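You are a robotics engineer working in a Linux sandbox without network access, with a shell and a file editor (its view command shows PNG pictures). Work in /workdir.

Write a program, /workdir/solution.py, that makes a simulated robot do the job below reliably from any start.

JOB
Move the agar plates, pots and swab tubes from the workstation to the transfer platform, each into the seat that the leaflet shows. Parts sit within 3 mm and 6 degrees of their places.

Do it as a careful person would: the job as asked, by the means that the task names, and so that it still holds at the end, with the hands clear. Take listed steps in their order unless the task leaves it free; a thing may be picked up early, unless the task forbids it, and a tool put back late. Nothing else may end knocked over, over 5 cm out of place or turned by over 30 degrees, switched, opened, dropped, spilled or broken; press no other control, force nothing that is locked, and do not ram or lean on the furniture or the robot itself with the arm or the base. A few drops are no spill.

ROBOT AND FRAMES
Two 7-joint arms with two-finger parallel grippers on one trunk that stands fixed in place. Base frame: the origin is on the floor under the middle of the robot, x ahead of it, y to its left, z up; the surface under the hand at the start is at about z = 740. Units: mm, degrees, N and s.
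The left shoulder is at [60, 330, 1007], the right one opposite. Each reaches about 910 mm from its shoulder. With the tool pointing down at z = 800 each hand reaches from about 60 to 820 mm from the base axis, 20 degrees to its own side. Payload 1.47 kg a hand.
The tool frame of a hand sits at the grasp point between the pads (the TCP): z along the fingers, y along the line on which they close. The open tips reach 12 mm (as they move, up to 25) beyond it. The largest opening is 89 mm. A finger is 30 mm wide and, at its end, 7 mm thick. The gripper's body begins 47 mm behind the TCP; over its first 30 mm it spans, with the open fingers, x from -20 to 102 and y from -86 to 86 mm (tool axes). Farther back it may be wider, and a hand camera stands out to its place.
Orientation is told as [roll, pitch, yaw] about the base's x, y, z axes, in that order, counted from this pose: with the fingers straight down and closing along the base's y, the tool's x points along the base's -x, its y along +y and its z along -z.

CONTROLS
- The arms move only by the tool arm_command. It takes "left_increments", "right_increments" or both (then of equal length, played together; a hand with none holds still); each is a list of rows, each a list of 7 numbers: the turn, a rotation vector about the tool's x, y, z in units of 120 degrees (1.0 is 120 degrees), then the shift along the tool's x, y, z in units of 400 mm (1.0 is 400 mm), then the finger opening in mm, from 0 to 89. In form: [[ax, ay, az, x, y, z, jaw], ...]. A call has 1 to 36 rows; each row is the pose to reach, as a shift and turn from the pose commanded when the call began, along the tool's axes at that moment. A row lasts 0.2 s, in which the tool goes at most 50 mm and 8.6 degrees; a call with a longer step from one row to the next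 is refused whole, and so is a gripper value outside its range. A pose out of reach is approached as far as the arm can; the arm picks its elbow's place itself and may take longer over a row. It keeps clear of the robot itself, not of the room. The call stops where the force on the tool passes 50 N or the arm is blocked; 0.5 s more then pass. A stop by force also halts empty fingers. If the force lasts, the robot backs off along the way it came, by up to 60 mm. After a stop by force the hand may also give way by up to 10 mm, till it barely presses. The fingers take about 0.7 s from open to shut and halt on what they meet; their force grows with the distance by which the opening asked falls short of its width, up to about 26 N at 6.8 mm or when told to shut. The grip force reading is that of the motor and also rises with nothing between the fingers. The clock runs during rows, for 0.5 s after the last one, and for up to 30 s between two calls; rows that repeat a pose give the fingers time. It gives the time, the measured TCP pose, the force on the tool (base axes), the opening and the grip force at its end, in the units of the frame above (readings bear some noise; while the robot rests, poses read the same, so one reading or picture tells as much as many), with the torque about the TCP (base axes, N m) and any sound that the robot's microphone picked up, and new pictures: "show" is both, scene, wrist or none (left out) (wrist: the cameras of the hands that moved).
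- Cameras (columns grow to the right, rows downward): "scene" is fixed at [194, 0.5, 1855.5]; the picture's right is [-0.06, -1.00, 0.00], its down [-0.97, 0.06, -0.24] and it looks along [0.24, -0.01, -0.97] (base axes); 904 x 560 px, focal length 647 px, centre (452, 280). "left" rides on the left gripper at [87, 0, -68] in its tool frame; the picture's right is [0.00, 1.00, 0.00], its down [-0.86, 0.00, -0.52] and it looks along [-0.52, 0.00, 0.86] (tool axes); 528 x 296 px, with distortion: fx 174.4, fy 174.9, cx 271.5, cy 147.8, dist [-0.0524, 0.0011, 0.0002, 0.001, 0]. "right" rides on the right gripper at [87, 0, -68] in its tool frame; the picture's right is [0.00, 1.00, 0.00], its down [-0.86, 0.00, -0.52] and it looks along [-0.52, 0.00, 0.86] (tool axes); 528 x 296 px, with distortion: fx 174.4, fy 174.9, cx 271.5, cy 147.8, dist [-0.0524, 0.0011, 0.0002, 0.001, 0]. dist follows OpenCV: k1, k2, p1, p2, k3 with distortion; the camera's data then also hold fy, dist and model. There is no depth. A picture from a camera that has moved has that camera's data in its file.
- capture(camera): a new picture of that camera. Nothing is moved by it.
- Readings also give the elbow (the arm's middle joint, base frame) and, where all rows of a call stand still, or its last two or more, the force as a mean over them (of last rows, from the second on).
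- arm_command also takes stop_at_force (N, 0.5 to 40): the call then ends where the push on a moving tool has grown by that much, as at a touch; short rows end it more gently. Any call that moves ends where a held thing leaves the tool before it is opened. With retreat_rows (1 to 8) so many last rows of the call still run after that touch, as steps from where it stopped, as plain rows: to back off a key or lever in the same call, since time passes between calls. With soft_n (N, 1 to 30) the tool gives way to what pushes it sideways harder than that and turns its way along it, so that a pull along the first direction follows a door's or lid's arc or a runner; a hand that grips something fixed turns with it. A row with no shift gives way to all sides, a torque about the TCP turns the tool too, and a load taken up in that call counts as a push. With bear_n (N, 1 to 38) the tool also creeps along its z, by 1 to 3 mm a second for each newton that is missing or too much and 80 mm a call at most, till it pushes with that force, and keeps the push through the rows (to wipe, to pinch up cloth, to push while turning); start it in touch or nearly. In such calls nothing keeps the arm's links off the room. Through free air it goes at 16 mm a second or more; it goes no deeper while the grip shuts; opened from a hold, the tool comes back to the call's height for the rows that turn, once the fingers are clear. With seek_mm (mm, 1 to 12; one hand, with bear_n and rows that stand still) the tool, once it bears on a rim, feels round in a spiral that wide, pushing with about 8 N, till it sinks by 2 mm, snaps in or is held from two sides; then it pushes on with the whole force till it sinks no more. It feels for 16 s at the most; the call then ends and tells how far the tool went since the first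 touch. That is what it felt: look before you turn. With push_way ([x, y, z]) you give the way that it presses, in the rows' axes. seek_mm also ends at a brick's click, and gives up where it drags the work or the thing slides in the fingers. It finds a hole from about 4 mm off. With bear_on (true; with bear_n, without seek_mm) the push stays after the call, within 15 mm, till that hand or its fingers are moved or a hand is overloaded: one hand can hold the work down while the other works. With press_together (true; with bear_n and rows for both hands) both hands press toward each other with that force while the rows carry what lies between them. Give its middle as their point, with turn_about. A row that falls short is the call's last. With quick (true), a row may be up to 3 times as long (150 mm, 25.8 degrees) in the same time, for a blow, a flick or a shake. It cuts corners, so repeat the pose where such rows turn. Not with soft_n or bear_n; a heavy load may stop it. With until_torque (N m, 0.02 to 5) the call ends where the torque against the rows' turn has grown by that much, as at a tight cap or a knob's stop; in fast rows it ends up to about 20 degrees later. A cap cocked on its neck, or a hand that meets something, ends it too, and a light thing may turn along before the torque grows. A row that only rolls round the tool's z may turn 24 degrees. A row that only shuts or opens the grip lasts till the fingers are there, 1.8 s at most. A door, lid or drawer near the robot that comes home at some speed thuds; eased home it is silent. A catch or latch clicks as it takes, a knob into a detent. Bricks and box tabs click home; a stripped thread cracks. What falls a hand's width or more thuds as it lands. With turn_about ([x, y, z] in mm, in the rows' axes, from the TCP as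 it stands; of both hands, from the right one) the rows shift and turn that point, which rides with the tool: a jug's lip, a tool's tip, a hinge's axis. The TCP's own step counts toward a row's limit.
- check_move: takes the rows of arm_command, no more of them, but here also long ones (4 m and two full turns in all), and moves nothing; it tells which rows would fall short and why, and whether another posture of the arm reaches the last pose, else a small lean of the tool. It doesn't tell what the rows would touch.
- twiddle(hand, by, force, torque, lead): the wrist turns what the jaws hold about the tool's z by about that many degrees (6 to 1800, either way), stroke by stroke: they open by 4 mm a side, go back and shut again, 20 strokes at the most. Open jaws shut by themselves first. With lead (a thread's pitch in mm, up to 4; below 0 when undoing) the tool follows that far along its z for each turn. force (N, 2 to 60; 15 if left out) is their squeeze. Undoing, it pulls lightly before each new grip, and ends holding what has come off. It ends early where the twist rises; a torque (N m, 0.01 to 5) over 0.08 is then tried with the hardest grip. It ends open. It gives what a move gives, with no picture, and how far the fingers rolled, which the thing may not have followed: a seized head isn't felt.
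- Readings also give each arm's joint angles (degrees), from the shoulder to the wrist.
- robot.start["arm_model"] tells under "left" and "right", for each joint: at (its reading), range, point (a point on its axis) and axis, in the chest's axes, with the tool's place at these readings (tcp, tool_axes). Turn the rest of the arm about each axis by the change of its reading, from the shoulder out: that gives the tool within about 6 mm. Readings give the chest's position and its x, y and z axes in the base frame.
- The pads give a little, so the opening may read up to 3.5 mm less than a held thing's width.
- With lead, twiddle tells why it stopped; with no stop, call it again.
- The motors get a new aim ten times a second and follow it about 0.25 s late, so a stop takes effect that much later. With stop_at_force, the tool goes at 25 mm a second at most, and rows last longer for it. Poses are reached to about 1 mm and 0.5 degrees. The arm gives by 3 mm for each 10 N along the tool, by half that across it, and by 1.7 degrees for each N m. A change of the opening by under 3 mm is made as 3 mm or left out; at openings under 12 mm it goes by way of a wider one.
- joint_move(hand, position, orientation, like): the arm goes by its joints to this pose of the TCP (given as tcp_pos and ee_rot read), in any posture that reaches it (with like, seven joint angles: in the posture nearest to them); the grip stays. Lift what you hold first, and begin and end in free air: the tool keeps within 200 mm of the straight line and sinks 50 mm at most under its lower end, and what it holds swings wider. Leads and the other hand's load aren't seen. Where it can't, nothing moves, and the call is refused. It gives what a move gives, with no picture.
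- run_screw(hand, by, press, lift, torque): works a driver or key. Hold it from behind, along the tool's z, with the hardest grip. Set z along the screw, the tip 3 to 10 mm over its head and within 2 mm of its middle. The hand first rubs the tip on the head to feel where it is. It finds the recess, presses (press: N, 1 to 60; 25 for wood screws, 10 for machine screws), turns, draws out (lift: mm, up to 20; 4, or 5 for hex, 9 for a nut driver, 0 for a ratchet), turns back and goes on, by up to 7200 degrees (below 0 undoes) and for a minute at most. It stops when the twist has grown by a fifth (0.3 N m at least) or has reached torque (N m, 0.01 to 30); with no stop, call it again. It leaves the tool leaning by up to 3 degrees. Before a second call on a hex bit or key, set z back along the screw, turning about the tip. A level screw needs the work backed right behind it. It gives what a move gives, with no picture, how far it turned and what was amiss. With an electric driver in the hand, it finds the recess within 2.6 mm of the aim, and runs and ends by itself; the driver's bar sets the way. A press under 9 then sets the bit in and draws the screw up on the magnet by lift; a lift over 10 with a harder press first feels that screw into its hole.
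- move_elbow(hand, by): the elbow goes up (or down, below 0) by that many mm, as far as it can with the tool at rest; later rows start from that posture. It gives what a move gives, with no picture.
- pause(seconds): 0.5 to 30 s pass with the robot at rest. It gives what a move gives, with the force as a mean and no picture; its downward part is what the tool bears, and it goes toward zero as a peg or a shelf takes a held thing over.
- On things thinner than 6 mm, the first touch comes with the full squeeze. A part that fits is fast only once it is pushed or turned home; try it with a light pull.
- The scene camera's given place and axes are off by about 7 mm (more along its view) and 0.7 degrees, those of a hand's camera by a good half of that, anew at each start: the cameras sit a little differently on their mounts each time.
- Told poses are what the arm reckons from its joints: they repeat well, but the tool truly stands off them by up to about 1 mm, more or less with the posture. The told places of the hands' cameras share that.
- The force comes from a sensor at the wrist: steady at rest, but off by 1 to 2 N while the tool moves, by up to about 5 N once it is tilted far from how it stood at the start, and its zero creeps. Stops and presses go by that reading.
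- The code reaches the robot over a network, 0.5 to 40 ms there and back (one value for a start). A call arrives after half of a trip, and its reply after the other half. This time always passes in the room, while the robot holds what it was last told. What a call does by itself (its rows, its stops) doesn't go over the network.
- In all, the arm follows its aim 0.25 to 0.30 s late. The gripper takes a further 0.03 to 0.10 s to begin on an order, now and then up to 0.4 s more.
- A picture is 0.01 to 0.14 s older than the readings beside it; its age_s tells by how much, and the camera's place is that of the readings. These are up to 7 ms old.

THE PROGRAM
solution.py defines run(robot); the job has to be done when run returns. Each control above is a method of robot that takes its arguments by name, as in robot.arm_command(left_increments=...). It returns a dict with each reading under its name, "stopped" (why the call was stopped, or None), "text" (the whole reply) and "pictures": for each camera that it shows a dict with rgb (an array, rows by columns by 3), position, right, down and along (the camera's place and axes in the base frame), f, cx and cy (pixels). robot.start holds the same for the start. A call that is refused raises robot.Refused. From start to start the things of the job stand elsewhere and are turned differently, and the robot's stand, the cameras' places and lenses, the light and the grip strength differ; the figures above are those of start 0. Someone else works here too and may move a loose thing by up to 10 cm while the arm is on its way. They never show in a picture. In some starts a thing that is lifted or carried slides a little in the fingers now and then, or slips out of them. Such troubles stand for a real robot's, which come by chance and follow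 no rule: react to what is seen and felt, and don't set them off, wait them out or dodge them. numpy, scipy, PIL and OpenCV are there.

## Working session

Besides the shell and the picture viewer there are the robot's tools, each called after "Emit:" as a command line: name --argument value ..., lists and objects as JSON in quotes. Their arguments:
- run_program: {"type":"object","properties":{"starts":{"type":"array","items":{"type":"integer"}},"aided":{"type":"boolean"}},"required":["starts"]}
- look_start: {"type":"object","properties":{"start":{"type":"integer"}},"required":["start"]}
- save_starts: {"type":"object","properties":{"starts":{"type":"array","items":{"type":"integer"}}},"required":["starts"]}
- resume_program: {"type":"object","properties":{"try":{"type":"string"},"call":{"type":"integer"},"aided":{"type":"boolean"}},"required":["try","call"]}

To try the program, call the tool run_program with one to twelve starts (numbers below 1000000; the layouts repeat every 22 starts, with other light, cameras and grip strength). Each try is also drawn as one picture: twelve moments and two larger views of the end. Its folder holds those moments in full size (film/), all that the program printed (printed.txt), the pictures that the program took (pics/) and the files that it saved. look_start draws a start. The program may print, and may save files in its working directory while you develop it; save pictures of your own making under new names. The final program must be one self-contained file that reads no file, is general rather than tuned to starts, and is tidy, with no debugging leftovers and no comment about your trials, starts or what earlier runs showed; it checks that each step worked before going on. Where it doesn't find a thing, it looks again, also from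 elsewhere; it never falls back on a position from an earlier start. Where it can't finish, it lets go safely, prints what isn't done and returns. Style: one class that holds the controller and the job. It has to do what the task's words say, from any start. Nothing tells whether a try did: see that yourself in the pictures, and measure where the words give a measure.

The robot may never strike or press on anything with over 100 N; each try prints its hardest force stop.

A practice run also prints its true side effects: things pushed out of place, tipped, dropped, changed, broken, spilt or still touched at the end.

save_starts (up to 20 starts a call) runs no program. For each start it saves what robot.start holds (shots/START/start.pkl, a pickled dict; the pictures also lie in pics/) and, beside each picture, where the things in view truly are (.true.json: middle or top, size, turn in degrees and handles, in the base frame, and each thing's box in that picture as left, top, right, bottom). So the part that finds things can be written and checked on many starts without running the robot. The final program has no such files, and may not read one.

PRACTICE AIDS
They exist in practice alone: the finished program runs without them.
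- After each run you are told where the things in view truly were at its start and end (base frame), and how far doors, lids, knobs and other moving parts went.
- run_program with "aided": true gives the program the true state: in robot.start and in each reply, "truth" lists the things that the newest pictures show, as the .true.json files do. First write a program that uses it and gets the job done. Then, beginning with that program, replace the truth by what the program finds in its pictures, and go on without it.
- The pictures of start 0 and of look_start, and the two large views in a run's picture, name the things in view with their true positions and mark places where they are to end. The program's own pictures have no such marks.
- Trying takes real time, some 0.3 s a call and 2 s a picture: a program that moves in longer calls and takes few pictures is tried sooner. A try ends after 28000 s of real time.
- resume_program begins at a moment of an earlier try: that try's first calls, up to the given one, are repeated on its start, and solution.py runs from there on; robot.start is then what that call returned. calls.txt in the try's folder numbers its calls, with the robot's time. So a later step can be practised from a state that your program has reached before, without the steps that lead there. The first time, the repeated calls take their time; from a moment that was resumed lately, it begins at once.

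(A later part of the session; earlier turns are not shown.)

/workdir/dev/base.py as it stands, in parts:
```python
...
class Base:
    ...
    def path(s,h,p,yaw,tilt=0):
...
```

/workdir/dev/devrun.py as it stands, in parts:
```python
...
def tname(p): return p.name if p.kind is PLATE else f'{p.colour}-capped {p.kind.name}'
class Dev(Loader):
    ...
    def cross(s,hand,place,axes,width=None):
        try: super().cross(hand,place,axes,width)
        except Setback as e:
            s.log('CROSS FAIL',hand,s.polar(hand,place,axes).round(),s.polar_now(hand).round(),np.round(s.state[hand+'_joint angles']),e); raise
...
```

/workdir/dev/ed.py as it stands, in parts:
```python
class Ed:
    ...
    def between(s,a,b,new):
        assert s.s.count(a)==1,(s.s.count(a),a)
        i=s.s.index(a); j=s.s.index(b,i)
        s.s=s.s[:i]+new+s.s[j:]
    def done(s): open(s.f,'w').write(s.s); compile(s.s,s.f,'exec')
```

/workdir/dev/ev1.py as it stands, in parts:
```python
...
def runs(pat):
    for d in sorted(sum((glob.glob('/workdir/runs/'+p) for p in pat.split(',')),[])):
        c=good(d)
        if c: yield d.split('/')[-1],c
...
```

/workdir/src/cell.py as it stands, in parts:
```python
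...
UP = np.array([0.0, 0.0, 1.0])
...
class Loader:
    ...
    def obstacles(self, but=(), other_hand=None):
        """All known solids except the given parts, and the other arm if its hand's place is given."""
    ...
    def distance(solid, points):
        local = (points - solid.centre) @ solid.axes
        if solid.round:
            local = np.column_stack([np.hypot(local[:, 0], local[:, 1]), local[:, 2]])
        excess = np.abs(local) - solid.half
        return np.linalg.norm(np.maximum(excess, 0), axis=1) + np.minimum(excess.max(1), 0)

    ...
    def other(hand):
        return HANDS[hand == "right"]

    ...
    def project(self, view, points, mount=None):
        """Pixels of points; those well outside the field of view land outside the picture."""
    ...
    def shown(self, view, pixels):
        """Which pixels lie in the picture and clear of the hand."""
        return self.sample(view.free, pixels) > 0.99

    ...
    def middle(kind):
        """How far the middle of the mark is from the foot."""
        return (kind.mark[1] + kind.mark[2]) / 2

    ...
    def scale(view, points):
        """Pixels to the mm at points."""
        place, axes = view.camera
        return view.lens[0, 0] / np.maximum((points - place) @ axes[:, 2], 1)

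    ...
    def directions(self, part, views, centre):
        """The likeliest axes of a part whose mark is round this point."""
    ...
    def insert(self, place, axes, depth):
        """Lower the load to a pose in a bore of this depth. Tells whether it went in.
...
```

```bash
cd /workdir; sed -n 860,1260p src/cell.py
```

```text
                                for yaw in self.platform[3] + np.arange(-30, 31, 2.5)]
        if not guesses:
            return None
        points = np.array([self.placed(guess, probes) for guess in guesses])
        votes = np.zeros(len(guesses))
        for view in views:
            pixels = self.project(view, points)
            seen = self.sample(view.image, pixels).reshape(len(guesses), -1)
            likeness = self.unit(seen - seen.mean(1, keepdims=True)) @ pattern
            votes += np.maximum(likeness - 0.5, 0) * (self.shown(view, pixels).mean(1) > 0.7)
        if votes.max() < 0.3:
            return None
        return self.fit_leaflet(views, guesses[votes.argmax()])

    def fit_leaflet(self, views, place):
        start = np.r_[place, self.mount[views[0].hand]]
        return self.align(views, self.plan_outline(), start, start, [10, 10, 1, 4] + [0] * 6,
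                          (4, 3, 2, 1.5))[0][:4]

    def read_plan(self, views):
        """The parts in loading order, each with its seat, or None if the plan is not legible."""
        parts, platform = [], [self.block(self.platform, spans) for spans in (DECK, TUBE_BLOCK)]
        for kind in KINDS:
            tints = []
            for x, y in kind.seats:
                points = self.placed(self.leaflet,
                                     self.on_plan(RING[::4] * kind.radius * 0.35 + [x, y, 0]))
                readings = []
                for view in views:
                    pixels = self.project(view, points)
                    if (self.shown(view, pixels).all()
                            and not self.hidden(view, points, platform).any()):
                        readings.append((np.linalg.det(np.cov(pixels.T)),
                                         self.sample(view.image, pixels).mean(0)))
                if not readings:
                    return None
                sizes, colours = zip(*readings)
                tints.append(np.average(colours, axis=0, weights=np.square(sizes)))
            tints = np.array(tints)
            tints = self.unit((tints - tints.mean(0)).ravel())
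            matches = []
            for order in permutations(kind.colours):
                palette = np.array([COLOURS[colour][0] for colour in order])
                matches.append((self.unit((palette - palette.mean(0)).ravel()) @ tints, order))
            (second, _), (best, order) = sorted(matches)[-2:]
            if best < 0.8 or 1 - second < 1.5 * (1 - best):
                return None
            parts += [Record(name=f"{colour} {kind.name}", kind=kind, colour=colour, seat=seat,
                             foot=None, axis=UP, last=None, sights=[], failures=[],
                             steady=False, seated=False, staged=False, dropped=False, inverted=False)
                      for colour, seat in zip(order[::-1], kind.seats[::-1])]
        return parts

    def spot_swab_box(self, views):
        """A solid round the large pink print of the box of swabs, if there is one."""
        height, best = self.table + SWAB_BOX_HEIGHT, None
        for view in views:
            outlines = [self.at_height(view, blob.outline, height)
                        for blob in self.blobs(view, "pink")]
            outlines = [o for o in outlines if 90 < np.ptp(o, axis=0).max() < 260]
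            if outlines:
                points = np.vstack(outlines)
                span = np.linalg.norm(points.mean(0) - view.place)
                if best is None or span < best[0]:
                    best = span, points
        if best is None:
            return None
        low, high = best[1].min(0), best[1].max(0)
        spans = [(low[0], max(high[0], low[0] + 110)), (low[1] - 5, high[1] + 5), (self.table, height)]
        return self.block(np.zeros(4), spans)

    # ---------------------------------------------------------------- finding the parts

    @staticmethod
    def middle(kind):
        """How far the middle of the mark is from the foot."""
        return (kind.mark[1] + kind.mark[2]) / 2

    @staticmethod
    def marks(part, axis):
        """The coloured cylinders by which a part is recognised; a filling counts once it leans."""
        filling = part.kind.filling
        return [(part.colour, part.kind.mark)] + ([filling] if filling and axis[2] < 0.99 else [])

    def patches(self, view, part):
        blobs = self.blobs(view, part.colour, part.kind is PLATE and part.dropped)
        return [blob for blob in blobs if blob.whole > 0.5]

    @staticmethod
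    def scale(view, points):
        """Pixels to the mm at points."""
        place, axes = view.camera
        return view.lens[0, 0] / np.maximum((points - place) @ axes[:, 2], 1)

    def support(self, points):
        """The height of what lies under points."""
        heights = np.full(np.shape(points)[:-1], self.table)
        fixtures = [(self.rack, MAT)] if self.rack is not None else []
        fixtures += [(self.platform, spans) for spans in (DECK, PLATE_ROW, POT_BLOCK, TUBE_BLOCK)]
        for place, spans in fixtures:
            local, (low, high) = self.within(place, points)[..., :2], np.transpose(spans)
            heights[((local > low[:2]) & (local < high[:2])).all(-1)] = place[2] + high[2]
        for kind in KINDS:
            gaps = np.linalg.norm(local[..., None, :] - np.array(kind.seats), axis=-1).min(-1)
            heights[gaps < kind.bore] = self.table + FLOOR
        return heights

    def pale(self, view, part, foot):
        """Whether a plate that has been dropped looks as its underside does."""
        if part.kind is not PLATE or not part.dropped:
            return False
        disc = np.vstack([foot + 12 * UP + RING * radius for radius in (6, 12, 18)])
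        colours = self.sample(view.image, self.project(view, disc))
        return np.percentile(self.saturation(colours), 80) < PALE[part.colour]

    def trace(self, view, colour, mark, foot, axis, reach, solids):
        """Edges near the outline of a coloured cylinder, and the share of it that the view shows."""
        points = self.cylinder(foot, axis, mark[0], mark[1:])
        hull = cv2.convexHull(self.project(view, points).astype(np.float32), returnPoints=False)
        rim, tangents = self.polygon(points[hull.ravel()], mark[0] / 4)
        pixels, normals = self.across(view, rim, tangents)
        shown = self.shown(view, pixels + 3 * normals) & ~self.hidden(view, rim, solids)
        reach = np.clip(reach * self.scale(view, foot + axis * mark[1]), 1.5, 25)
        good, found, normals = self.edges(view, pixels, normals, reach, colour)
        return Record(view=view, points=rim[good & shown], found=found[shown[good]], reach=reach,
                      normals=normals[shown[good]], count=len(rim), shown=shown.mean())

    def fit(self, part, views, foot, axis, spread, reach):
        """The pose within reach of this one whose outlines agree best with the views.

        The spread tells how far the mark may shift along x, y and z, swing sideways and tip. For
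        each mark and view the result also tells which shares of the outline are shown and agree.
        """
        hinge = self.unit(np.cross(UP, axis) + [0, 1e-6, 0])
        hinges, middle = np.array([np.cross(axis, hinge), hinge]), self.middle(part.kind)
        centre, marks = foot + axis * middle, self.marks(part, axis)
        solids = self.obstacles(but=[part.name])[1:]

        def moved(x, points, undo=False):
            turn = Rotation.from_rotvec(x[3:] @ hinges, degrees=True).as_matrix()
            return (points - centre - x[:3]) @ turn + centre if undo else (
                (points - centre) @ turn.T + centre + x[:3])

        def gaps(x, trace):
            pixels = self.project(trace.view, moved(x, trace.points))
            return ((pixels - trace.found) * trace.normals).sum(1) / max(1, trace.reach / 3)

        x, pose = np.zeros(5), (foot, axis)
        for span in (reach, reach / 2, 1):
            traces = [self.trace(view, *mark, *pose, span, solids) for mark in marks for view in views]
            for trace in traces:
                trace.points = moved(x, trace.points, undo=True)
            x = self.solve(lambda trial: np.concatenate([gaps(trial, trace) for trace in traces]),
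                           x, np.zeros(5), spread, 0.8, 1.2, 3)
            pose = moved(x, foot), self.unit(moved(x, centre) - moved(x, foot))
        shown, agreed = np.transpose([(trace.shown, np.exp(-gaps(x, trace) ** 2 / 2).sum() / trace.count)
                                      for trace in traces]).reshape(2, len(marks), -1)
        return Record(foot=pose[0], axis=pose[1], views=views, shown=shown, agreed=agreed,
                      quality=agreed.sum(1) / np.maximum(shown.sum(1), 0.6))

    def spots(self, part, views):
        """Free places where the sight lines to patches of the part's colour and size meet."""
        blobs = [blob for view in views for blob in self.patches(view, part)]
        if len(blobs) < 2:
            return []
        radius = part.kind.mark[0]
        eyes = np.array([blob.view.camera[0] for blob in blobs])
        rays = np.vstack([self.rays(blob.view, blob.middle) for blob in blobs])
        a, b = np.nonzero(np.triu(rays @ rays.T < 0.98))
        normal = np.cross(rays[a], rays[b])
        along = (np.cross(eyes[b] - eyes[a], rays[b]) * normal).sum(1) / (normal ** 2).sum(1)
        skew = ((eyes[b] - eyes[a]) * self.unit(normal)).sum(1)
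        points = eyes[a] + rays[a] * along[:, None] + self.unit(normal) * skew[:, None] / 2
        low, high = np.transpose([*BENCH, (self.table, self.table + 150)])
        points = points[(np.abs(skew) < radius) & ((points > low) & (points < high)).all(1)]
        for solid in self.obstacles(but=[other.name for other in self.parts if not other.seated]):
            points = points[self.distance(solid, points) > 0]
        votes = {}
        for blob, eye, ray in zip(blobs, eyes, rays):
            size = radius * self.scale(blob.view, points)
            miss = np.linalg.norm(np.cross(points - eye, ray), axis=1) / (0.5 * radius + 2)
            vote = ((1 - miss ** 2) * np.minimum(size / 8, 1)
                    * (blob.area > 0.6 * size ** 2) * (blob.area < 11 * size ** 2))
            votes[id(blob.view)] = np.maximum(votes.get(id(blob.view), 0), vote)
        votes = np.array(list(votes.values()))
        spots = []
        for i in np.argsort(-votes.sum(0)):
            if (votes[:, i] > 0).sum() > 1 and all(np.linalg.norm(points[i] - spot) > 2 * radius
                                                   for spot in spots):
                spots.append(points[i])
        return spots[:5]

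    def directions(self, part, views, centre):
        """The likeliest axes of a part whose mark is round this point."""
        kind = part.kind
        axes = SPHERE[SPHERE[:, 2] > -0.01] if kind is PLATE else SPHERE
        feet = centre - axes * self.middle(kind)
        side = self.unit(np.cross(UP, axes))
        rings = RING[::4, :2] @ np.stack([side, np.cross(axes, side)], axis=1)
        scores = np.where(feet[:, 2] - kind.bore * np.hypot(*axes.T[:2]) > self.table - 9, 0, -np.inf)
        for view, (colour, (radius, low, high)) in product(views, self.marks(part, RING[0])):
            for height in np.linspace(low, high, 7)[1::2]:
                pixels = self.project(view, (feet + axes * height)[:, None] + 0.75 * radius * rings)
                seen = self.sample(self.tint(view, colour), pixels) * self.shown(view, pixels)
                scores += np.minimum(seen, 0.1).mean(1)
        best = []
        while len(best) < 3 and scores.max() > 0:
            best.append(axes[scores.argmax()])
            scores[axes @ best[-1] > 0.85] = -np.inf
        return best

    def nearest_views(self, part, views, centre):
        solids = self.obstacles(but=[part.name])[1:]
        points = centre + 0.6 * part.kind.mark[0] * RING[::8]
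        views = [view for view in views if self.shown(view, self.project(view, points)).all()
                 and not self.hidden(view, points, solids).any()]
        return sorted(views, key=lambda view: np.linalg.norm(view.place - centre))[:5]

    def find(self, part, views):
        """The pose of the part that several of the views agree on, or None."""
        kind, best = part.kind, None
        for centre in self.spots(part, views):
            near = self.nearest_views(part, views, centre)
            for axis in [UP] + self.directions(part, near, centre) if len(near) > 1 else ():
                found = self.fit(part, near, centre - axis * self.middle(kind), axis,
                                 (9, 9, 9, 12, 12), 0.25 * kind.radius + 3)
                afloat = abs(found.foot[2] - self.support(found.foot)) > 12
                found.merit = found.agreed.sum() * found.quality[0]
                if (found.quality[0] > 0.6 and found.quality[-1] > 0.25
                        and (found.agreed[0] > 0.45).sum() > 1
                        and not (afloat and kind.filling and len(found.quality) == 1)
                        and (best is None or found.merit > best.merit)):
                    best = found
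        return best

    def adopt(self, part, found):
        """Take a finding as the part's pose; one that nearly rests on a level is put exactly so."""
        kind, foot, axis, views = part.kind, found.foot, found.axis, found.views
        centre = foot + axis * self.middle(kind)
        if axis[2] > 0.7:
            level = float(self.support(centre))
            inner, outer = (self.support(centre + RING * reach) for reach in (5, kind.sprawl))
            even = inner.min() == level == outer.max() or kind is TUBE
            flat = np.r_[centre[:2], level], UP, (9, 9, 0, 0, 0)
            foot[2] = max(foot[2], min(level, outer.min()))
        else:
            way = self.unit(self.unit(axis * [1, 1, 0]) + np.tan(np.radians(kind.slope)) * UP)
            levels = self.support(np.linspace(foot, centre + axis * 7, 6))
            even = np.ptp(levels) == 0 and kind is not PLATE
            flat = (np.r_[centre[:2], levels[0] + kind.radius] - way * self.middle(kind), way,
                    (9, 9, 0, 9, 0))
        part.steady = False
        if even:
            rest = self.fit(part, views, *flat, 3)
            near = self.angle(rest.axis, axis) < 10 and abs(rest.foot[2] - foot[2]) < 4
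            if rest.agreed.sum() > (0.75 if near else 0.97) * found.agreed.sum():
                foot, axis, part.steady = rest.foot, rest.axis, True
        part.foot, part.axis, part.last, part.sights = foot, axis, foot, views
        part.inverted = axis[2] > 0.7 and all(self.pale(view, part, foot) for view in views)

    def lose(self, part, place):
        part.foot, part.axis, part.last, part.seated, part.sights = None, UP, place, False, []

    def confirm(self, view, part, foot, axis=UP):
        """The part's exact foot if its outline is seen within a few mm of this pose, else None."""
        found = self.fit(part, [view], foot, axis, (4, 4, 0, 0, 0), 5)
        return found.foot if found.quality[0] > 0.75 else None

    def in_seat(self, view, part):
        foot = self.confirm(view, part, self.seat(part))
        return (foot is not None and not self.pale(view, part, foot)
                and np.linalg.norm(foot - self.seat(part)) < (2.8 if part.kind is PLATE else 4))

    def sits(self, view, part):
        """Whether the view shows the part in its seat; if so, it counts as seated."""
        if not self.in_seat(view, part):
            return False
        part.foot, part.axis, part.steady, part.seated = self.seat(part), UP, True, True
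        return True

    def shifted(self, view, part):
        """The pose of a standing part that has been pushed aside, if the view shows it clearly."""
        kind, middle, options = part.kind, self.middle(part.kind), []
        for blob in self.patches(view, part):
            centre = self.at_height(view, blob.middle, self.table + 3 + middle)[0]
            level = float(self.support(centre))
            foot = self.at_height(view, blob.middle, level + middle)[0] - middle * UP
            if (np.linalg.norm(foot - part.foot) < 170 and level < self.table + FLOOR
                    and 1 < blob.area / (kind.mark[0] * self.scale(view, centre)) ** 2 < 11):
                options.append(self.fit(part, [view], foot, UP, (9, 9, 1.5, 4, 4), 8))
        options = [found for found in options if found.quality[0] > 0.8]
        return max(options, key=lambda found: found.agreed.sum(), default=None)

    def follow(self, view, part):
        """Measure a part anew where it was, or else nearby. Tells whether it was seen."""
        if part.steady and part.axis[2] > 0.7:
            foot = self.confirm(view, part, part.foot)
            if foot is not None:
                part.foot = part.last = foot
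                part.inverted &= self.pale(view, part, foot)
                return True
        else:
            found = self.fit(part, [view] + part.sights[:4], part.foot, part.axis, (4, 4, 2, 6, 6), 4)
            if found.agreed[0, 0] > 0.5 * max(found.shown[0, 0], 0.5):
                self.adopt(part, found)
                return True
        found = self.shifted(view, part) if part.axis[2] > 0.7 else None
        if found:
            self.adopt(part, found)
        return bool(found)

    def follow_others(self, view, target):
        """Notice standing parts near the camera that have been moved. Tells whether any was."""
        moved = False
        for part in self.parts:
            if (part is target or part.foot is None or part.seated or part.axis[2] < 0.7
                    or part.kind is TUBE or np.linalg.norm(part.foot - view.place) > 350):
                continue
            there = self.fit(part, [view], part.foot, part.axis, (4, 4, 0, 0, 0), 5)
            if there.shown[0, 0] > 0.6 and there.quality[0] < 0.4:
                found = self.shifted(view, part)
                if found:
                    self.adopt(part, found)
                    moved = True
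        return moved

    def spot_rack(self, views):
        """The rack's place from the tubes that stand in it and the edges of its mat, or None."""
        feet = [part.foot for part in self.parts
                if part.kind is TUBE and part.foot is not None and part.axis[2] > 0.9]
        if not feet:
            return None
        curves = [self.polygon([(x0, y0, z), (x0, y1, z), (x1, y1, z), (x1, y0, z)], 8)
                  for (x0, x1), (y0, y1), (_, z) in (MAT, RACK)]
        outline = [np.vstack(column) for column in zip(*curves)]
        middle = np.median(feet, axis=0)
        fits = []
        for shift in (0, -0.5, 0.5, -1, 1) if len(feet) < len(TUBE.seats) else (0,):
            start = np.r_[middle[0], middle[1] + shift * RACK_PITCH, self.table, self.platform[3],
                          self.mount[views[0].hand]]
            fits.append(self.align(views, outline, start, start, [6, 6, 0, 4] + [0] * 6, (4, 3, 2)))
        return max(fits, key=lambda fit: fit[1])[0][:4]

    # ---------------------------------------------------------------- survey

    def bench_lookouts(self, hand, second=False):
        side = 1 if hand == "left" else -1
        stops = ([(380, 380, 0, 270), (620, 380, 15, 235), (800, 200, 25, 180), (640, 20, 10, 120),
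                  (380, 60, 0, 90)] if not second else
                 [(330, 220, 0, 40), (560, 200, 0, 50), (760, 400, 20, 140), (880, 80, 35, 200),
                  (500, 500, 0, 300)])
        return [(np.array([x, y * side, self.table]), 230, lean, heading)
                for x, y, lean, heading in stops]

    def find_platform(self):
        for hand, y in product(HANDS, (-230, -30, -380, 200)):
            view = self.look_at(hand, np.array([570, y, self.table]), 270, -15, 330)
            self.platform = self.spot_platform(view) if view else None
            if self.platform is not None:
                self.seater = min(HANDS, key=lambda h: np.linalg.norm(
                    (self.arms[h].shoulder - self.platform[:3])[:2]))
                return
        raise Setback("the transfer platform was not found")

    def study_platform(self, hand):
        """Calibrate the hand's camera on views from all round the platform."""
        stops = [(10, 0, 190, 0, 320), (30, -70, 130, 0, 270), (10, 0, 200, 15, 180),
                 (30, 70, 130, 0, 90), (10, 0, 150, 0, 40)]
        for extra in (0, 50):
            views = self.looks(hand, [
                (self.placed(self.platform, (x, y, FLOOR)), distance + extra, lean, heading)
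                for x, y, distance, lean, heading in stops])
            if len(views) > 2 and self.calibrate(hand, views, settled=hand != self.seater):
                return views
            stops.reverse()
        raise Setback(f"the {hand} camera could not measure the platform")

    def read_leaflet(self, views):
        hand = self.seater
        for y in (-150, 0, 150, None):
            self.leaflet = self.spot_leaflet(views)
            if self.leaflet is not None or y is None:
                break
            views += self.looks(hand, [(self.placed(self.platform, (70, y, FLOOR)), 140, 0, 320)])
        if self.leaflet is None:
            raise Setback("the leaflet was not found")
        close = []
        for y, distance, heading in ((-130, 55, 270), (60, 55, 80), (-160, 70, 300), (0, 70, 50)):
            target = self.placed(self.leaflet, self.on_plan((-70, y, 0)) - [45, 0, 0])
            target[2] = self.table + TUBE_BLOCK[2][1]
            close += self.looks(hand, [(target, distance, 0, heading)])
            if close:
                self.leaflet = self.fit_leaflet(close, self.leaflet)
                parts = self.read_plan(views + close)
                if parts:
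                    return parts
        raise Setback("the leaflet could not be read")

    def collect(self, parts, views):
        for part in reversed(parts):
            found = self.find(part, views)
```

```bash
cd /workdir; sed -n 1260,1630p src/cell.py
```

```text
            found = self.find(part, views)
            if found:
                self.adopt(part, found)

    def survey(self):
        self.find_platform()
        views = self.study_platform(self.seater)
        self.parts = self.read_leaflet(views)
        other = self.other(self.seater)
        views += self.looks(self.seater, self.bench_lookouts(self.seater)[3:])
        views += self.study_platform(other)
        for second in (False, True):
            views += self.looks(other, self.bench_lookouts(other, second))
            self.swab_box = self.spot_swab_box(views)
            self.collect([part for part in self.parts if part.kind is TUBE], views)
            self.rack = self.spot_rack([view for view in views if view.hand == other])
            self.collect(self.parts, views)
            if all(part.foot is not None for part in self.parts):
                break
        self.overview = views

    def search(self, part):
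        """Look for a part round the place where it last was, then all over the bench."""
        lookouts = []
        if part.last is not None:
            hand = min(HANDS, key=lambda h: np.linalg.norm(self.arms[h].shoulder - part.last))
            target = np.r_[part.last[:2], self.table]
            lookouts += [(hand, (target, 210, lean, heading))
                         for lean, heading in ((15, 180), (0, 280), (0, 80), (0, 325))]
        for second, hand in product((False, True), HANDS):
            lookouts += [(hand, where) for where in self.bench_lookouts(hand, second)]
        views = []
        for hand, where in lookouts:
            views += self.looks(hand, [where])
            if views and self.sits(views[-1], part):
                return
            found = self.find(part, views)
            if found:
                centre = found.foot + found.axis * self.middle(part.kind)
                hand = min(HANDS, key=lambda h: np.linalg.norm(self.arms[h].shoulder - centre))
                views += self.looks(hand, [(centre, 110, lean, heading)
                                           for lean, heading in ((0, 300), (15, 180), (0, 60))])
                found = self.find(part, views)
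            if found:
                self.adopt(part, found)
                return
        raise Setback(f"the {part.name} was not found")

    # ---------------------------------------------------------------- planning

    def hold(self, hand, part, lean, grip, rim):
        """How a part sits in the hand at this lean to its axis, with the tips above a rim."""
        (height, width), lying = grip, part.axis[2] < 0.7 and part.kind is not PLATE
        tip = self.fingertip(width)
        axis = self.turn("y", -lean) @ -UP
        slant = np.radians(lean - 90 * np.sign(lean) * lying)
        sink = width / 2 - 2 if lying else height - rim
        contact = (tip - 12) * UP
        if 12 * np.cos(slant) + 15 * abs(np.sin(slant)) > sink:
            side = -1 if slant < 0 else 1
            back = min(15, 0.35 * sink / max(abs(np.tan(slant)), 1e-6))
            contact = ([-15 * side, 0, tip]
                       + self.turn("y", -np.degrees(slant)) @ [side * back, 0, -sink])
        return Record(hand=hand, part=part, lean=lean, height=height, width=width, axis=axis,
                      foot=contact - height * axis)

    def stance(self, load, foot, axis, spin):
        """The tool's pose that has the load in the given pose, spun about its axis."""
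        axes = self.frame_along(axis) @ self.attitude(load.lean, spin)
        return foot - axes @ load.foot, axes

    def best_stance(self, load, foot, axis, solids, plays, shunned=()):
        """The best spin and finger play for a hand that comes straight down, or None."""
        for play in plays:
            best = self.best_spin(load, foot, axis, solids, play, shunned)
            if best:
                return best
        return None

    def best_spin(self, load, foot, axis, solids, play, shunned):
        hand, width = load.hand, load.width
        spins = np.degrees(np.arctan2(axis[1], axis[0])) + np.arange(0, 360, 10)
        places, axes = map(np.array, zip(*(self.stance(load, foot, axis, spin) for spin in spins)))
        arm = self.posture(hand, places, axes)
        headings = np.array([self.polar(hand, *pose)[5] for pose in zip(places, axes)])
        ease = (np.minimum(arm.slack, 30) / 10 - arm.twist / 25 - np.maximum(arm.flex - 105, 0) / 8
                - np.maximum(np.abs(headings - 180) - 120, 0) / 12)
        for spin in shunned:
            ease -= 4 * (np.abs((spins - spin + 180) % 360 - 180) < 35)
        shut, wide = self.hand_balls(width), self.hand_balls(width + play)
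        balls = np.vstack([shut[0], wide[0]]), np.r_[shut[1], wide[1]]
        best = None
        upright = (np.abs(axes[:, 2, 1]) < 0.4) & (axes[:, 2, 2] < 0)
        for i in sorted(np.flatnonzero(arm.ok & upright), key=lambda i: -ease[i]):
            if best and ease[i] + 8 <= best.merit:
                break
            if self.clearance(hand, places[[i]], axes[[i]], balls, solids, 2) < 0.8:
                continue
            column = places[i] + np.outer([6, 20, 45, 90], UP)
            gap = self.clearance(hand, column, axes[[i] * 4], balls, solids, 8)
            if gap > 3 and (best is None or ease[i] + gap > best.merit):
                best = Record(merit=ease[i] + gap, spin=spins[i], play=play)
        return best

    def seat(self, part):
        return self.placed(self.platform, (*part.seat, FLOOR))

    def bare(self, spot):
        """Whether the survey showed plain table round a spot."""
        points = np.vstack([spot + RING * radius for radius in (15, 30, 45, 60)])
        for view in self.overview:
            pixels = self.project(view, points)
            if self.shown(view, pixels).all() and np.linalg.norm(view.place - spot) < 520:
                colours = self.sample(view.image, pixels)
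                if np.abs(colours / np.median(colours, axis=0) - 1).max() < 0.3:
                    return True
        return False

    def staging_spots(self, part):
        """Free spots on the table in reach of both arms, the roomiest first."""
        solids = self.obstacles(but=[part.name])[1:]
        spots = np.array([(x, y, self.table) for x, y in STAGING])
        room = np.min([self.distance(solid, spots + 3 * UP) for solid in solids], axis=0)
        merit = np.minimum(room, 110) - 0.1 * np.linalg.norm(spots[:, :2] - [450, -30], axis=1)
        return [spots[i] for i in np.argsort(-merit) if room[i] > 55 and self.bare(spots[i])][:3]

    def moves(self, part, stage):
        """The moves to consider for a part, best first: hand, lean, grip, and the goal's pose."""
        kind, lying = part.kind, part.axis[2] < 0.7
        grip, spots = kind.grips[0], self.staging_spots(part)
        leans = (60, 68) if lying else (0, 15, 25, 35, 45, 55, 62)
        ready = (part.steady and not part.inverted) or kind is TUBE
        direct = [(self.seater, lean, grip, self.seat(part), UP) for lean in leans
                  if ready and not stage]
        gentle = [move for move in direct if move[1] <= kind.lean or lying]
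        yield from gentle
        if part.inverted and part.steady and not stage:
            for hand, spot, azimuth in product(HANDS, spots, range(0, 360, 45)):
                axis = self.turn("yz", [FLIP, azimuth]) @ UP
                yield hand, leans[-1], grip, spot + FLIP_HEIGHT * UP, axis
        if kind is not TUBE and (stage or not ready or not part.staged):
            for lean, hand, spot in product(leans, HANDS, spots):
                yield hand, lean, grip, spot, UP
        yield from direct[len(gentle):]
        if lying:
            for lean, grip, hand, spot, swing in product(
                    (90, -90, 115, -65, 65, -115, 135, -45), kind.grips, HANDS, spots[:2],
                    (60, 100, -100)):
                axis = self.turn("yz", [90, self.bearing(self.seater, spot) + swing]) @ UP
                yield hand, lean, grip, spot + grip[1] / 2 * UP - axis * kind.height / 2, axis

    def plan(self, part, stage=False):
        """The easiest move that takes the part to its seat or nearer to it, or None."""
        solids, picks = self.obstacles(but=[part.name]), {}
        on_platform = self.support(part.foot) > self.table + FLOOR - 1
        for hand, lean, grip, foot, axis in self.moves(part, stage):
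            shunned = [spin for *key, spin in part.failures if key == [hand, lean]]
            seats = np.array_equal(foot, self.seat(part))
            rim = 6 if seats or on_platform or not part.steady else 4
            load, key = self.hold(hand, part, lean, grip, rim), (hand, lean, grip, rim)
            if key not in picks:
                picks[key] = len(shunned) < 2 and self.best_stance(
                    load, part.foot, part.axis, solids, (18, 9), shunned)
            if picks[key] and self.best_stance(load, foot, axis, solids, (8,)):
                return Record(load=load, pick=picks[key], foot=foot, axis=axis, seats=seats)
        return None

    # ---------------------------------------------------------------- picking and placing

    def sight(self, hand, part):
        """Look at the part that is to be taken. Tells whether the plan for it still holds."""
        foot, axis, rest = part.foot, part.axis, (part.steady, part.inverted)
        view = self.look(hand)
        if not self.follow(view, part):
            self.lose(part, foot)
            part.absent.append(foot + axis * np.mean(part.kind.mark[1:]))
            raise Setback(f"the {part.name} is not where it was")
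        return (not self.follow_others(view, part) and (part.steady, part.inverted) == rest
                and np.linalg.norm(part.foot - foot) < 8 and self.angle(part.axis, axis) < 15)

    def grasp_pose(self, load, axes):
        """The pose for taking the part as it now lies, with the tool's axes nearest to these."""
        part = load.part
        closing = self.frame_along(part.axis).T @ axes[:, 1]
        return self.stance(load, part.foot, part.axis, np.degrees(np.arctan2(-closing[0], closing[1])))

    def pick(self, load, stance):
        """Take the part. Tells whether it was taken, which it is not if things have moved."""
        hand, part, width = load.hand, load.part, load.width
        place, axes = self.stance(load, part.foot, part.axis, stance.spin)
        self.travel(hand, place + 85 * UP, axes, width + stance.play)
        for height in (36, 0):
            if not self.sight(hand, part):
                return False
            place, axes = self.grasp_pose(load, axes)
            if self.lower(hand, place + height * UP, axes):
                self.slide(hand, np.r_[self.pose(hand)[0][:2], place[2] + 85])
                raise Setback(f"the fingers met something beside the {part.name}")
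        self.set_jaw(hand, 0)
        if abs(self.state[hand + "_width"] - width + 1) > 3.5:
            self.set_jaw(hand, width + stance.play)
            self.slide(hand, place + 85 * UP, step=15)
            raise Setback(f"the fingers did not close on the {part.name}")
        place, axes = self.pose(hand)
        contact = (part.foot + part.axis * load.height - place) @ axes * [1, 0, 1]
        load.foot = contact - load.axis * load.height
        self.load, part.seated, part.absent = load, False, []
        self.slide(hand, place + 36 * UP, step=12)
        return True

    def insert(self, place, axes, depth):
        """Lower the load to a pose in a bore of this depth. Tells whether it went in.

        A hand that stops short has met the rim, unless the load has slid in the fingers.
        """
        hand, part = self.load.hand, self.load.part
        press = dict(bear_n=5, push_way=(-UP @ axes).tolist())

        def short():
            return self.pose(hand)[0][2] - place[2]

        def entered():
            return short() < max(1.8, depth - 4) or self.in_seat(self.look(hand), part)

        for spiral in (5, 8, 12):
            if not self.lower(hand, place - 7 * UP, axes):
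                return False
            if short() < 1.8 or not depth:
                return short() < 20
            if entered():
                self.slide(hand, self.pose(hand)[0], settle=8, **press)
                return True
            self.slide(hand, self.pose(hand)[0], seek_mm=spiral, **press)
            if entered():
                return True
            self.slide(hand, self.pose(hand)[0] + 10 * UP, step=10)
        return False

    def put(self, foot, axis):
        """Carry the load to a pose, lower it there by feel and let go.

        A plate that is being turned over is let go just above the table, past its tipping point.
        """
        load = self.load
        hand, part = load.hand, load.part
        stance = self.best_stance(load, foot, axis, self.obstacles(), (14, 8))
        if stance is None:
            raise Setback(f"there is no room to set the {part.name} down")
        in_bore = np.array_equal(foot, self.seat(part)) or (
            part.kind is TUBE and axis[2] > 0.7 and foot[2] > self.table + 1)
        depth = part.kind.depth if in_bore else 0
        place, axes = self.stance(load, foot, axis, stance.spin)
        self.travel(hand, place + (depth + 24) * UP, axes)
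        if axis[2] < -0.2:
            self.lower(hand, place, axes)
            self.release(stance.play)
            part.dropped = True
            return
        if not self.insert(place, axes, depth):
            raise Setback(f"the {part.name} did not go down where it should")
        self.release(stance.play)
        part.foot, part.axis, part.steady = foot, axis, axis[2] > 0.99

    def release(self, play):
        load, self.load = self.load, None
        place = self.pose(load.hand)[0]
        self.lose(load.part, place)
        self.set_jaw(load.hand, load.width + play)
        self.slide(load.hand, place + 45 * UP, step=15, settle=1)

    def put_back(self):
        """Free the hand after a setback: set the load aside, back or else down where it is."""
        hand, part = self.load.hand, self.load.part
        poses = [(spot, UP) for spot in self.staging_spots(part)[:1]]
        poses.insert(0 if part.kind is TUBE else 1, (part.foot, part.axis))
        for foot, axis in poses:
            if self.load:
                self.attempt(self.put, foot, axis)
        if self.load:
            place, axes = self.pose(hand)
            self.attempt(self.lower, hand, np.r_[place[:2], self.table], axes)
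        if self.load:
            self.attempt(self.release, 12)

    # ---------------------------------------------------------------- the job

    @staticmethod
    def attempt(step, *arguments):
        try:
            step(*arguments)
        except Setback as setback:
            print(f"Setback: {setback}.")

    def plan_around(self, part):
        """A move that takes a neighbour out of the part's way, or None."""
        loose = [other for other in self.parts if other is not part and other.foot is not None
                 and not other.seated and np.linalg.norm(other.foot - part.foot) < 200]
        loose.sort(key=lambda other: np.linalg.norm(other.foot - part.foot))
        return next(filter(None, (self.plan(other, stage=True) for other in loose)), None)

    def advance(self, part):
        """Make one move that brings the part to its seat or nearer to it."""
        if part.foot is None:
            self.search(part)
            if part.seated:
                return
        move = self.plan(part) or self.plan_around(part)
        if move is None:
            self.lose(part, part.foot)
            raise Setback(f"no way to take the {part.name} was found")
        hand, part = move.load.hand, move.load.part
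        try:
            if not self.pick(move.load, move.pick):
                return
        except Setback:
            part.failures.append((hand, move.load.lean, move.pick.spin))
            raise
        self.put(move.foot, move.axis)
        part.staged = not move.seats
        if part.foot is not None:
            view = self.look(hand)
            if not (self.sits(view, part) if move.seats else self.follow(view, part)):
                self.lose(part, move.foot)

    def load_part(self, part):
        for _ in range(MOVES_PER_PART):
            if not part.seated:
                self.attempt(self.advance, part)
            if self.load:
                self.put_back()

    def inspect(self):
        """Look over the platform; a seated part that is no longer seen in its seat is lost."""
        doubtful = [part for part in self.parts if part.seated]
        for x, y, lean, heading in ((20, 0, 0, 325), (40, -80, 0, 270), (40, 80, 0, 90),
                                    (20, 0, 15, 180), (40, -80, 0, 90)):
            if doubtful:
                target = self.placed(self.platform, (x, y, FLOOR))
                for view in self.looks(self.seater, [(target, 150, lean, heading)]):
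                    doubtful = [part for part in doubtful if not self.sits(view, part)]
        for part in doubtful:
            self.lose(part, part.foot)

    def run(self):
        try:
            self.survey()
            for _ in range(ROUNDS):
                for part in self.parts:
                    self.load_part(part)
                self.inspect()
                if all(part.seated for part in self.parts):
                    break
        except Setback as setback:
            print(f"Stopped: {setback}.")
        for hand in HANDS:
            self.attempt(self.park, hand)
        missing = [part.name for part in self.parts if not part.seated]
        if missing or not self.parts:
            print("Not done: not in their seats are " + (", ".join(missing) or "all parts") + ".")
        else:
            print("Done: all parts are in their seats.")


def run(robot):
    Loader(robot).run()
```

```bash
cd /workdir/dev; cat devrun.py; echo ------; cat exp3.py; echo ------; cat off.py; echo -----; cat ev1.py; echo -----; cat t4.py; echo ----; cat ed.py; cat wrap.sh rep.sh; ls ../runs | tail -30
```

```text
import sys,time,pickle,traceback,numpy as np
import cell
np.set_printoptions(suppress=True,linewidth=200)
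from cell import *
CAP=620
class Proxy:
    def __init__(s,r,log): s.r=r; s.start=r.start; s.Refused=r.Refused; s.log=log; s.n=0; s.truth={}; s.pic=None; s.caps=0
    def __getattr__(s,name):
        f=getattr(s.r,name)
        def g(**k):
            s.n+=1
            if s.n==CAP: raise RuntimeError('call cap')
            try: o=f(**k)
            except s.Refused as e:
                s.log(f'REFUSED {name} {str(e)[:300]}'); raise
            for t in o.get('truth') or []: s.truth[t['name']]=t
            if name=='capture':
                s.caps+=1
                if s.truth and not o.get('truth'): s.log('no truth',s.caps,list(o.keys())[-4:])
            if name=='capture': s.pic=o['pictures'][k['camera']]
            if o.get('stopped') and 'stop_at_force' not in k and 'sank' not in o['stopped']: s.log(f'STOPPED {name} {o["stopped"]}')
            return o
        return g
def tname(p): return p.name if p.kind is PLATE else f'{p.colour}-capped {p.kind.name}'
class Dev(Loader):
    def __init__(s,robot):
        s.f=open('dev.txt','w'); s.shots=[]; s.t0=time.process_time()
        super().__init__(Proxy(robot,s.log))
    def log(s,*a):
        print(f'[{s.robot.n} {s.state["clock"]:.0f}s cpu{time.process_time()-s.t0:.0f}]',*a,file=s.f,flush=True)
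    def look(s,hand):
        v=super().look(hand); v.n=len(s.shots)
        s.shots.append(dict(h=hand,pic=s.robot.pic,st={k:x for k,x in s.state.items() if k not in('pictures','truth','text','arm_model')},truth=dict(s.robot.truth),load=s.load and (s.load.part.name,s.load.foot,s.load.axis),call=s.robot.n))
        return v
    def err(s,p,foot=None,axis=None):
        t=s.robot.truth.get(tname(p))
        if foot is None: foot,axis=p.foot,p.axis
        if foot is None: return f'{p.name}: MISSING'
        c=foot+axis*p.kind.height/2
        if not t: return f'{p.name}: {c.round(1)} tilt {s.angle(axis,UP):.0f}'
        return f'{p.name}: err {(c-t["centre"]).round(1)} tilt {s.angle(axis,UP):.0f}/{t["tilt"]} {"steady" if p.steady else "ASKEW"}{" INV" if p.inverted else ""} n{len(p.sights)}'
    def cross(s,hand,place,axes,width=None):
        try: super().cross(hand,place,axes,width)
        except Setback as e:
            s.log('CROSS FAIL',hand,s.polar(hand,place,axes).round(),s.polar_now(hand).round(),np.round(s.state[hand+'_joint angles']),e); raise
    def command(s,control,**a):
        l=s.load
        try: super().command(control,**a)
        except Setback as e:
            if l and not s.load: s.log('SLIP',l.part.name,'from',np.round(s.p0),'at',s.pose(l.hand)[0].round(),'t %.1f'%(s.state['clock']-s.t1),s.state['stopped'] and s.state['stopped'][:16])
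            raise
    def set_jaw(s,hand,width):
        super().set_jaw(hand,width); s.p0=s.pose(hand)[0]; s.t1=s.state['clock']
    def untangle(s,hand,heading):
        q=np.round(s.state[hand+'_joint angles']); super().untangle(hand,heading); s.log('UNTANGLE',hand,q,np.round(s.state[hand+'_joint angles']))
    def calibrate(s,hand,views,settled):
        ok=super().calibrate(hand,views,settled); s.log('calib',hand,len(views),ok,s.platform.round(1),s.mount[hand].round(2),s.agree); return ok
    def align(s,views,*a):
        x,n=super().align(views,*a); s.agree=n/len(views); return x,n
    def read_plan(s,views):
        p=super().read_plan(views); s.log('plan',len(views),p and [q.colour for q in p]); return p
    def save(s):
        st={k:v for k,v in s.robot.start.items()}
        pickle.dump(dict(start=st,shots=s.shots,mount=s.mount,platform=s.platform,leaflet=s.leaflet,rack=s.rack,swab_box=s.swab_box),open('log.pkl','wb'))
    def survey(s):
        super().survey()
        s.log('leaflet',s.leaflet.round(1),'rack',s.rack.round(1),'box',s.swab_box and (s.swab_box.centre.round(),s.swab_box.half.round()))
        for p in s.parts: s.log('  ',s.err(p))
    def plan(s,part,*a,**k):
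        m=super().plan(part,*a,**k)
        s.log('PLAN',part.name,part.foot.round(),m and (m.load.hand,m.load.lean,'spin %.0f merit %.1f play %d'%(m.pick.spin,m.pick.merit,m.pick.play),'seat' if m.seats else m.foot.round())); return m
    def sight(s,hand,part):
        try: r=super().sight(hand,part)
        finally: s.log('  sight',len(s.shots)-1,s.err(part))
        return r
    def rel(s,tag):
        l=s.load
        if not s.robot.truth: return
        s.robot.capture(camera=l.hand); t=s.robot.truth[tname(l.part)]; p,R=s.pose(l.hand)
        d=(np.array(t['centre'])-p)@R-(l.foot+l.axis*l.part.kind.height/2)
        s.log('  ',tag,'rel(tool)',d.round(1),'tilt',t['tilt'],'SLID' if np.linalg.norm(d)>2.5 or t['tilt']>2 else '')
    def insert(s,place,axes,depth):
        s.rel('over'); n=s.robot.n; r=super().insert(place,axes,depth)
        s.log('   insert',r,(s.pose(s.load.hand)[0]-place).round(1),'calls',s.robot.n-n); return r
    def slide(s,hand,place,*a,**k):
        if 'bear_n' in k: s.log('   SEEK' if 'seek_mm' in k else '   PRESS')
        return super().slide(hand,place,*a,**k)
    def sits(s,view,part):
        r=super().sits(view,part)
        if not r and sys._getframe(1).f_code.co_name=='advance': s.log('   NOT SITTING',view.n,part.name)
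        return r
    def follow_others(s,view,target):
        old=[p.foot for p in s.parts]; r=super().follow_others(view,target)
        for p,o in zip(s.parts,old):
            if p.foot is not o: s.log('   OTHER MOVED',view.n,o.round(),s.err(p))
        return r
    def search(s,part):
        try: super().search(part)
        finally: s.log('  SEARCHED',len(s.shots)-1,s.err(part),s.robot.truth.get(tname(part),{}).get('centre'))
    def inspect(s):
        super().inspect(); s.log('inspect',[p.name for p in s.parts if not p.seated])
    def advance(s,part):
        try: super().advance(part)
        except Setback as e: s.log('SETBACK',e); raise
    def attempt(s,step,*a):
        try: step(*a)
        except Setback as e:
            if step!=s.advance: s.log('SETBACK2',e)
    def result(s):
        s.robot.capture(camera='scene'); out=[]
        for p in s.parts:
            t=s.robot.truth.get(tname(p))
            if t:
                e=np.array(t['centre'])-s.seat(p)-UP*p.kind.height/2
                out.append(f"{p.colour[:3]}{e.round().astype(int).tolist()}t{t['tilt']}"+('' if p.seated else '!'))
        s.log('RESULT',' '.join(out))
def run(robot):
    d=Dev(robot)
    try:
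        d.run(); d.result()
    except Exception: d.log(traceback.format_exc()[-600:])
    d.save()
------
from devrun import *
import json,os
CFG=json.load(open('/workdir/dev/cfg.json'))
class X(Dev):
    rng=np.random.default_rng(); armed=None
    def cross(s,hand,place,axes,width=None):
        l=s.load; s.armed=None
        if l and l.hand==hand and not getattr(l.part,'forced',0) and s.rng.random()<CFG['p'][KINDS.index(l.part.kind)]: s.armed=l
        try: super().cross(hand,place,axes,width)
        finally: s.armed=None
    def play(s,hand,places,axes,settle=0,**o):
        l=s.armed
        if l and len(places)>5:
            k=int(s.rng.integers(2,min(len(places),35))); l.part.forced=1
            rows=s.rows(hand,s.pose(hand),places[:k+1],axes[:k+1])
            for r in rows[-3:]: r[6]=l.width+7
            s.state=s.robot.arm_command(**{hand+'_increments':rows}); s.jaw[hand]=l.width+7
            s.load=None; l.part.dropped=True; s.lose(l.part,s.pose(hand)[0]); s.armed=None
            s.log('FORCED DROP',l.part.name,k,len(places),places[k].round())
            raise Setback('dropped')
        return super().play(hand,places,axes,settle,**o)
    def load_part(s,p):
        if p.colour in CFG.get('invert',[]) and p.kind is PLATE and not p.dropped:
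            for _ in range(4):
                p.inverted=True; s.pale=lambda *a: True
                for _ in range(3):
                    s.attempt(s.advance,p)
                    if s.load: s.put_back()
                    if p.foot is None: break
                del s.pale; s.attempt(s.search,p)
                if s.robot.truth[tname(p)]['tilt']>90: break
        super().load_part(p)
    def attempt(s,step,*a):
        try: step(*a)
        except Setback as e:
            if step!=s.advance: s.log('SETBACK2',e)
def run(robot):
    d=X(robot)
    try: d.run(); d.result()
    except Exception: d.log(traceback.format_exc())
    d.save()
------
import sys,pickle,numpy as np,time
sys.path.insert(0,'/workdir/src'); sys.path.insert(0,'/workdir/dev')
from cell import *
from devrun import tname
np.set_printoptions(suppress=True,linewidth=160)
class R:
    Refused=KeyError
    def capture(s,camera): return {'pictures':{camera:s.pic}}
def load(d):
    L=pickle.load(open(d+'/log.pkl','rb')); r=R(); r.start=L['start']; c=Loader(r); c.L=L
    c.mount=L['mount']; c.platform=L['platform']; c.leaflet=L['leaflet']; c.rack=L['rack']; c.swab_box=L['swab_box']
    if c.platform is not None: c.table=c.platform[2]
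    c.parts=[Record(name=f"{colour} {kind.name}", kind=kind, colour=colour, seat=seat,foot=None, axis=UP, steady=False, sights=[], last=None, seated=False,staged=False,failures=[],dropped=False,inverted=False) for kind in KINDS for colour,seat in zip(kind.colours[::-1],kind.seats[::-1])]
    return c
def view(c,i):
    s=c.L['shots'][i]; c.robot.pic=s['pic']; c.state=s['st']; v=c.look(s['h']); v.n=i; v.truth=s['truth']; return v
def err(c,p,T):
    t=T.get(tname(p))
    if p.foot is None: return f'{p.name}: MISSING'
    m=p.foot+p.axis*p.kind.height/2
    return f'{p.name}: err {(m-t["centre"]).round(1)} tilt {c.angle(p.axis,UP):.0f}/{t["tilt"]} {"steady" if p.steady else "ASKEW"} {[b.n for b in p.sights]}'
-----
# survey evaluation: python ev1.py run-glob
import glob
from off import *
def good(d):
    try: c=load(d)
    except Exception: return None
    return c if len(c.L['shots'])>18 and c.L['shots'][5].get('truth') and c.rack is not None else None
def runs(pat):
    for d in sorted(sum((glob.glob('/workdir/runs/'+p) for p in pat.split(',')),[])):
        c=good(d)
        if c: yield d.split('/')[-1],c
if __name__=='__main__':
  for d,c in runs(sys.argv[1]):
    t0=time.time(); views=[view(c,i) for i in range(19)]; T=c.L['shots'][18]['truth']; rack=c.rack; c.rack=None
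    c.collect(c.parts[7:],views); n=sum(p.foot is not None for p in c.parts); c.rack=rack; c.collect(c.parts,views); out=[]
    for p in c.parts:
        t=T[tname(p)]
        if p.foot is None: out.append(p.name+' MISSING'); continue
        e=p.foot+p.axis*p.kind.height/2-t['centre']; tilt=c.angle(p.axis,UP)
        if np.abs(e).max()>2 or abs(tilt-t['tilt'])>2 or (t['tilt']>1)==p.steady: out.append(f"{p.name[:9]}{e.round(1)} {tilt:.0f}/{t['tilt']}{'s' if p.steady else 'A'}")
    print(d,n,f'{time.time()-t0:.0f}s',' | '.join(out),flush=True)
-----
from ev1 import *
def cands(c,p,views,T):
    k=p.kind; print(p.name,T[tname(p)]['centre'],T[tname(p)]['tilt'])
    for centre in c.spots(p,views)[:int(os.environ.get('N',2))]:
        near=c.nearest_views(p,views,centre); print('  spot',centre.round(),[v.n for v in near])
        for axis in [UP]+c.directions(p,near,centre) if len(near)>1 else ():
            f=c.fit(p,near,centre-axis*c.middle(k),axis,(9,9,9,12,12),0.25*k.radius+3)
            print('    ',int(c.angle(axis,UP)),'->',int(c.angle(f.axis,UP)),'err',(f.foot+f.axis*k.height/2-T[tname(p)]['centre']).round(),'q',f.quality.round(2),'agreed',f.agreed.sum(1).round(2),'shown',f.shown.sum(1).round(1))
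import os
if __name__=='__main__':
    c=load('/workdir/runs/'+sys.argv[1]); idx=eval(sys.argv[2]); views=[view(c,i) for i in idx]; T=c.L['shots'][idx[-1]]['truth']
    for i in eval(sys.argv[3]): cands(c,c.parts[i],views,T)
----
class Ed:
    def __init__(s,f='/workdir/src/cell.py'): s.f=f; s.s=open(f).read()
    def rep(s,a,b):
        assert s.s.count(a)==1,(s.s.count(a),a)
        s.s=s.s.replace(a,b)
    def between(s,a,b,new):
        assert s.s.count(a)==1,(s.s.count(a),a)
        i=s.s.index(a); j=s.s.index(b,i)
        s.s=s.s[:i]+new+s.s[j:]
    def done(s): open(s.f,'w').write(s.s); compile(s.s,s.f,'exec')
#!/bin/bash
printf "import sys\nsys.path.insert(0,'/workdir/src'); sys.path.insert(0,'/workdir/dev')\nfrom $1 import run\n" > /workdir/solution.py
#!/bin/bash
# usage: rep.sh NNN
for d in /workdir/runs/$1_*; do echo "== $(basename $d)"; grep -E "FORCED|SLIP|UNTANG|no truth|INV|SETBACK|SLID|SEEK|PRESS|NOT SIT|OTHER|SEARCHED|STOPPED|REFUSED|FAIL|MISSING|RESULT|Error|File|None|False|inspect \['" $d/dev.txt | sed 's/ cpu[0-9]*//' | cut -c1-${2:-190} | head -${3:-30}; done
007_start5
007_start7
008_start0
009_start0
009_start2
009_start6
010_start0
011_start0
012_start1
012_start2
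012_start4
012_start6
013_start0
014_start0
015_start0
016_start0
017_start1
017_start2
018_start26
018_start28
019_start44
019_start47
019_start49
019_start51
019_start52
019_start53
019_start54
019_start55
019_start56
019_start57
```

```bash
cd /workdir/dev; cat > /tmp/e.py <<'EOF'
import sys; sys.path.insert(0,'/workdir/dev')
from ed import Ed
e=Ed()
e.between('''        for solid in self.obstacles(but=[other.name for other in self.parts if not other.seated]):''','''    def directions(self''','''        for solid in self.obstacles(but=[other.name for other in self.parts if not other.seated]):
            points = points[self.distance(solid, points) > 1]
        hits = np.zeros((len(views), len(points)))
        for blob, eye, ray in zip(blobs, eyes, rays):
            size = radius * self.scale(blob.view, points)
            miss = np.linalg.norm(np.cross(points - eye, ray), axis=1) / (0.5 * radius + 2)
            hit = (1 - miss ** 2) * (blob.area > 0.6 * size ** 2) * (blob.area < 11 * size ** 2)
            row = hits[[view is blob.view for view in views].index(True)]
            row[:] = np.maximum(row, hit)
        votes = np.zeros(len(points))
        for view, row in zip(views, hits if len(points) else ()):
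            weight = np.minimum(radius * self.scale(view, points) / 8, 1) ** 2
            votes += weight * (row - 0.3 * self.shown(view, self.project(view, points)))
        spots = []
        for i in np.argsort(-votes):
            if (hits[:, i] > 0).sum() > 1 and all(np.linalg.norm(points[i] - spot) > 2 * radius
                                                  for spot in spots):
                spots.append(points[i])
        return spots[:5]

''')
e.done()
EOF
python /tmp/e.py; cat > t5.py <<'EOF'
from ev1 import *
for d,c in runs(sys.argv[1]):
    views=[view(c,i) for i in range(19)]; T=c.L['shots'][18]['truth']; out=[]
    for p in c.parts:
        t=T[tname(p)]; sp=c.spots(p,views)
        ds=[np.linalg.norm(s-(np.array(t['centre'])+UP*(c.middle(p.kind)-p.kind.height/2)*(t['tilt']<45))) for s in sp]
        ok=[i for i,x in enumerate(ds) if x<(10 if t['tilt']<5 else 40)]
        out.append(f"{p.colour[:3]}:{ok[0] if ok else 'X'}")
    print(d,' '.join(out))
EOF
python t5.py '019*,012*,017*'
```

```text
012_start1 pur:0 yel:0 red:0 bro:0 blu:0 ora:0 gre:1 gre:0 bla:X pin:0
012_start2 pur:0 yel:1 red:0 bro:0 blu:0 ora:0 gre:0 gre:0 bla:0 pin:0
012_start4 pur:0 yel:0 red:0 bro:0 blu:0 ora:0 gre:0 gre:0 bla:X pin:0
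012_start6 pur:0 yel:0 red:0 bro:0 blu:0 ora:0 gre:1 gre:0 bla:X pin:0
017_start1 pur:0 yel:0 red:0 bro:0 blu:0 ora:0 gre:0 gre:0 bla:X pin:0
017_start2 pur:0 yel:1 red:0 bro:0 blu:0 ora:0 gre:0 gre:0 bla:0 pin:0
019_start44 pur:0 yel:0 red:0 bro:0 blu:0 ora:0 gre:1 gre:1 bla:X pin:0
019_start47 pur:0 yel:0 red:0 bro:0 blu:0 ora:0 gre:0 gre:2 bla:X pin:0
019_start49 pur:0 yel:0 red:0 bro:0 blu:0 ora:0 gre:1 gre:0 bla:0 pin:0
019_start51 pur:0 yel:0 red:0 bro:0 blu:0 ora:0 gre:1 gre:0 bla:X pin:0
019_start52 pur:0 yel:0 red:0 bro:0 blu:0 ora:X gre:0 gre:1 bla:X pin:0
019_start53 pur:0 yel:1 red:0 bro:0 blu:0 ora:0 gre:0 gre:0 bla:2 pin:0
019_start54 pur:0 yel:0 red:0 bro:0 blu:0 ora:0 gre:1 gre:0 bla:X pin:0
019_start55 pur:0 yel:0 red:0 bro:0 blu:0 ora:X gre:0 gre:1 bla:X pin:0
019_start56 pur:0 yel:0 red:0 bro:0 blu:0 ora:0 gre:0 gre:0 bla:X pin:0
019_start57 pur:0 yel:0 red:0 bro:0 blu:0 ora:0 gre:1 gre:0 bla:1 pin:0
```

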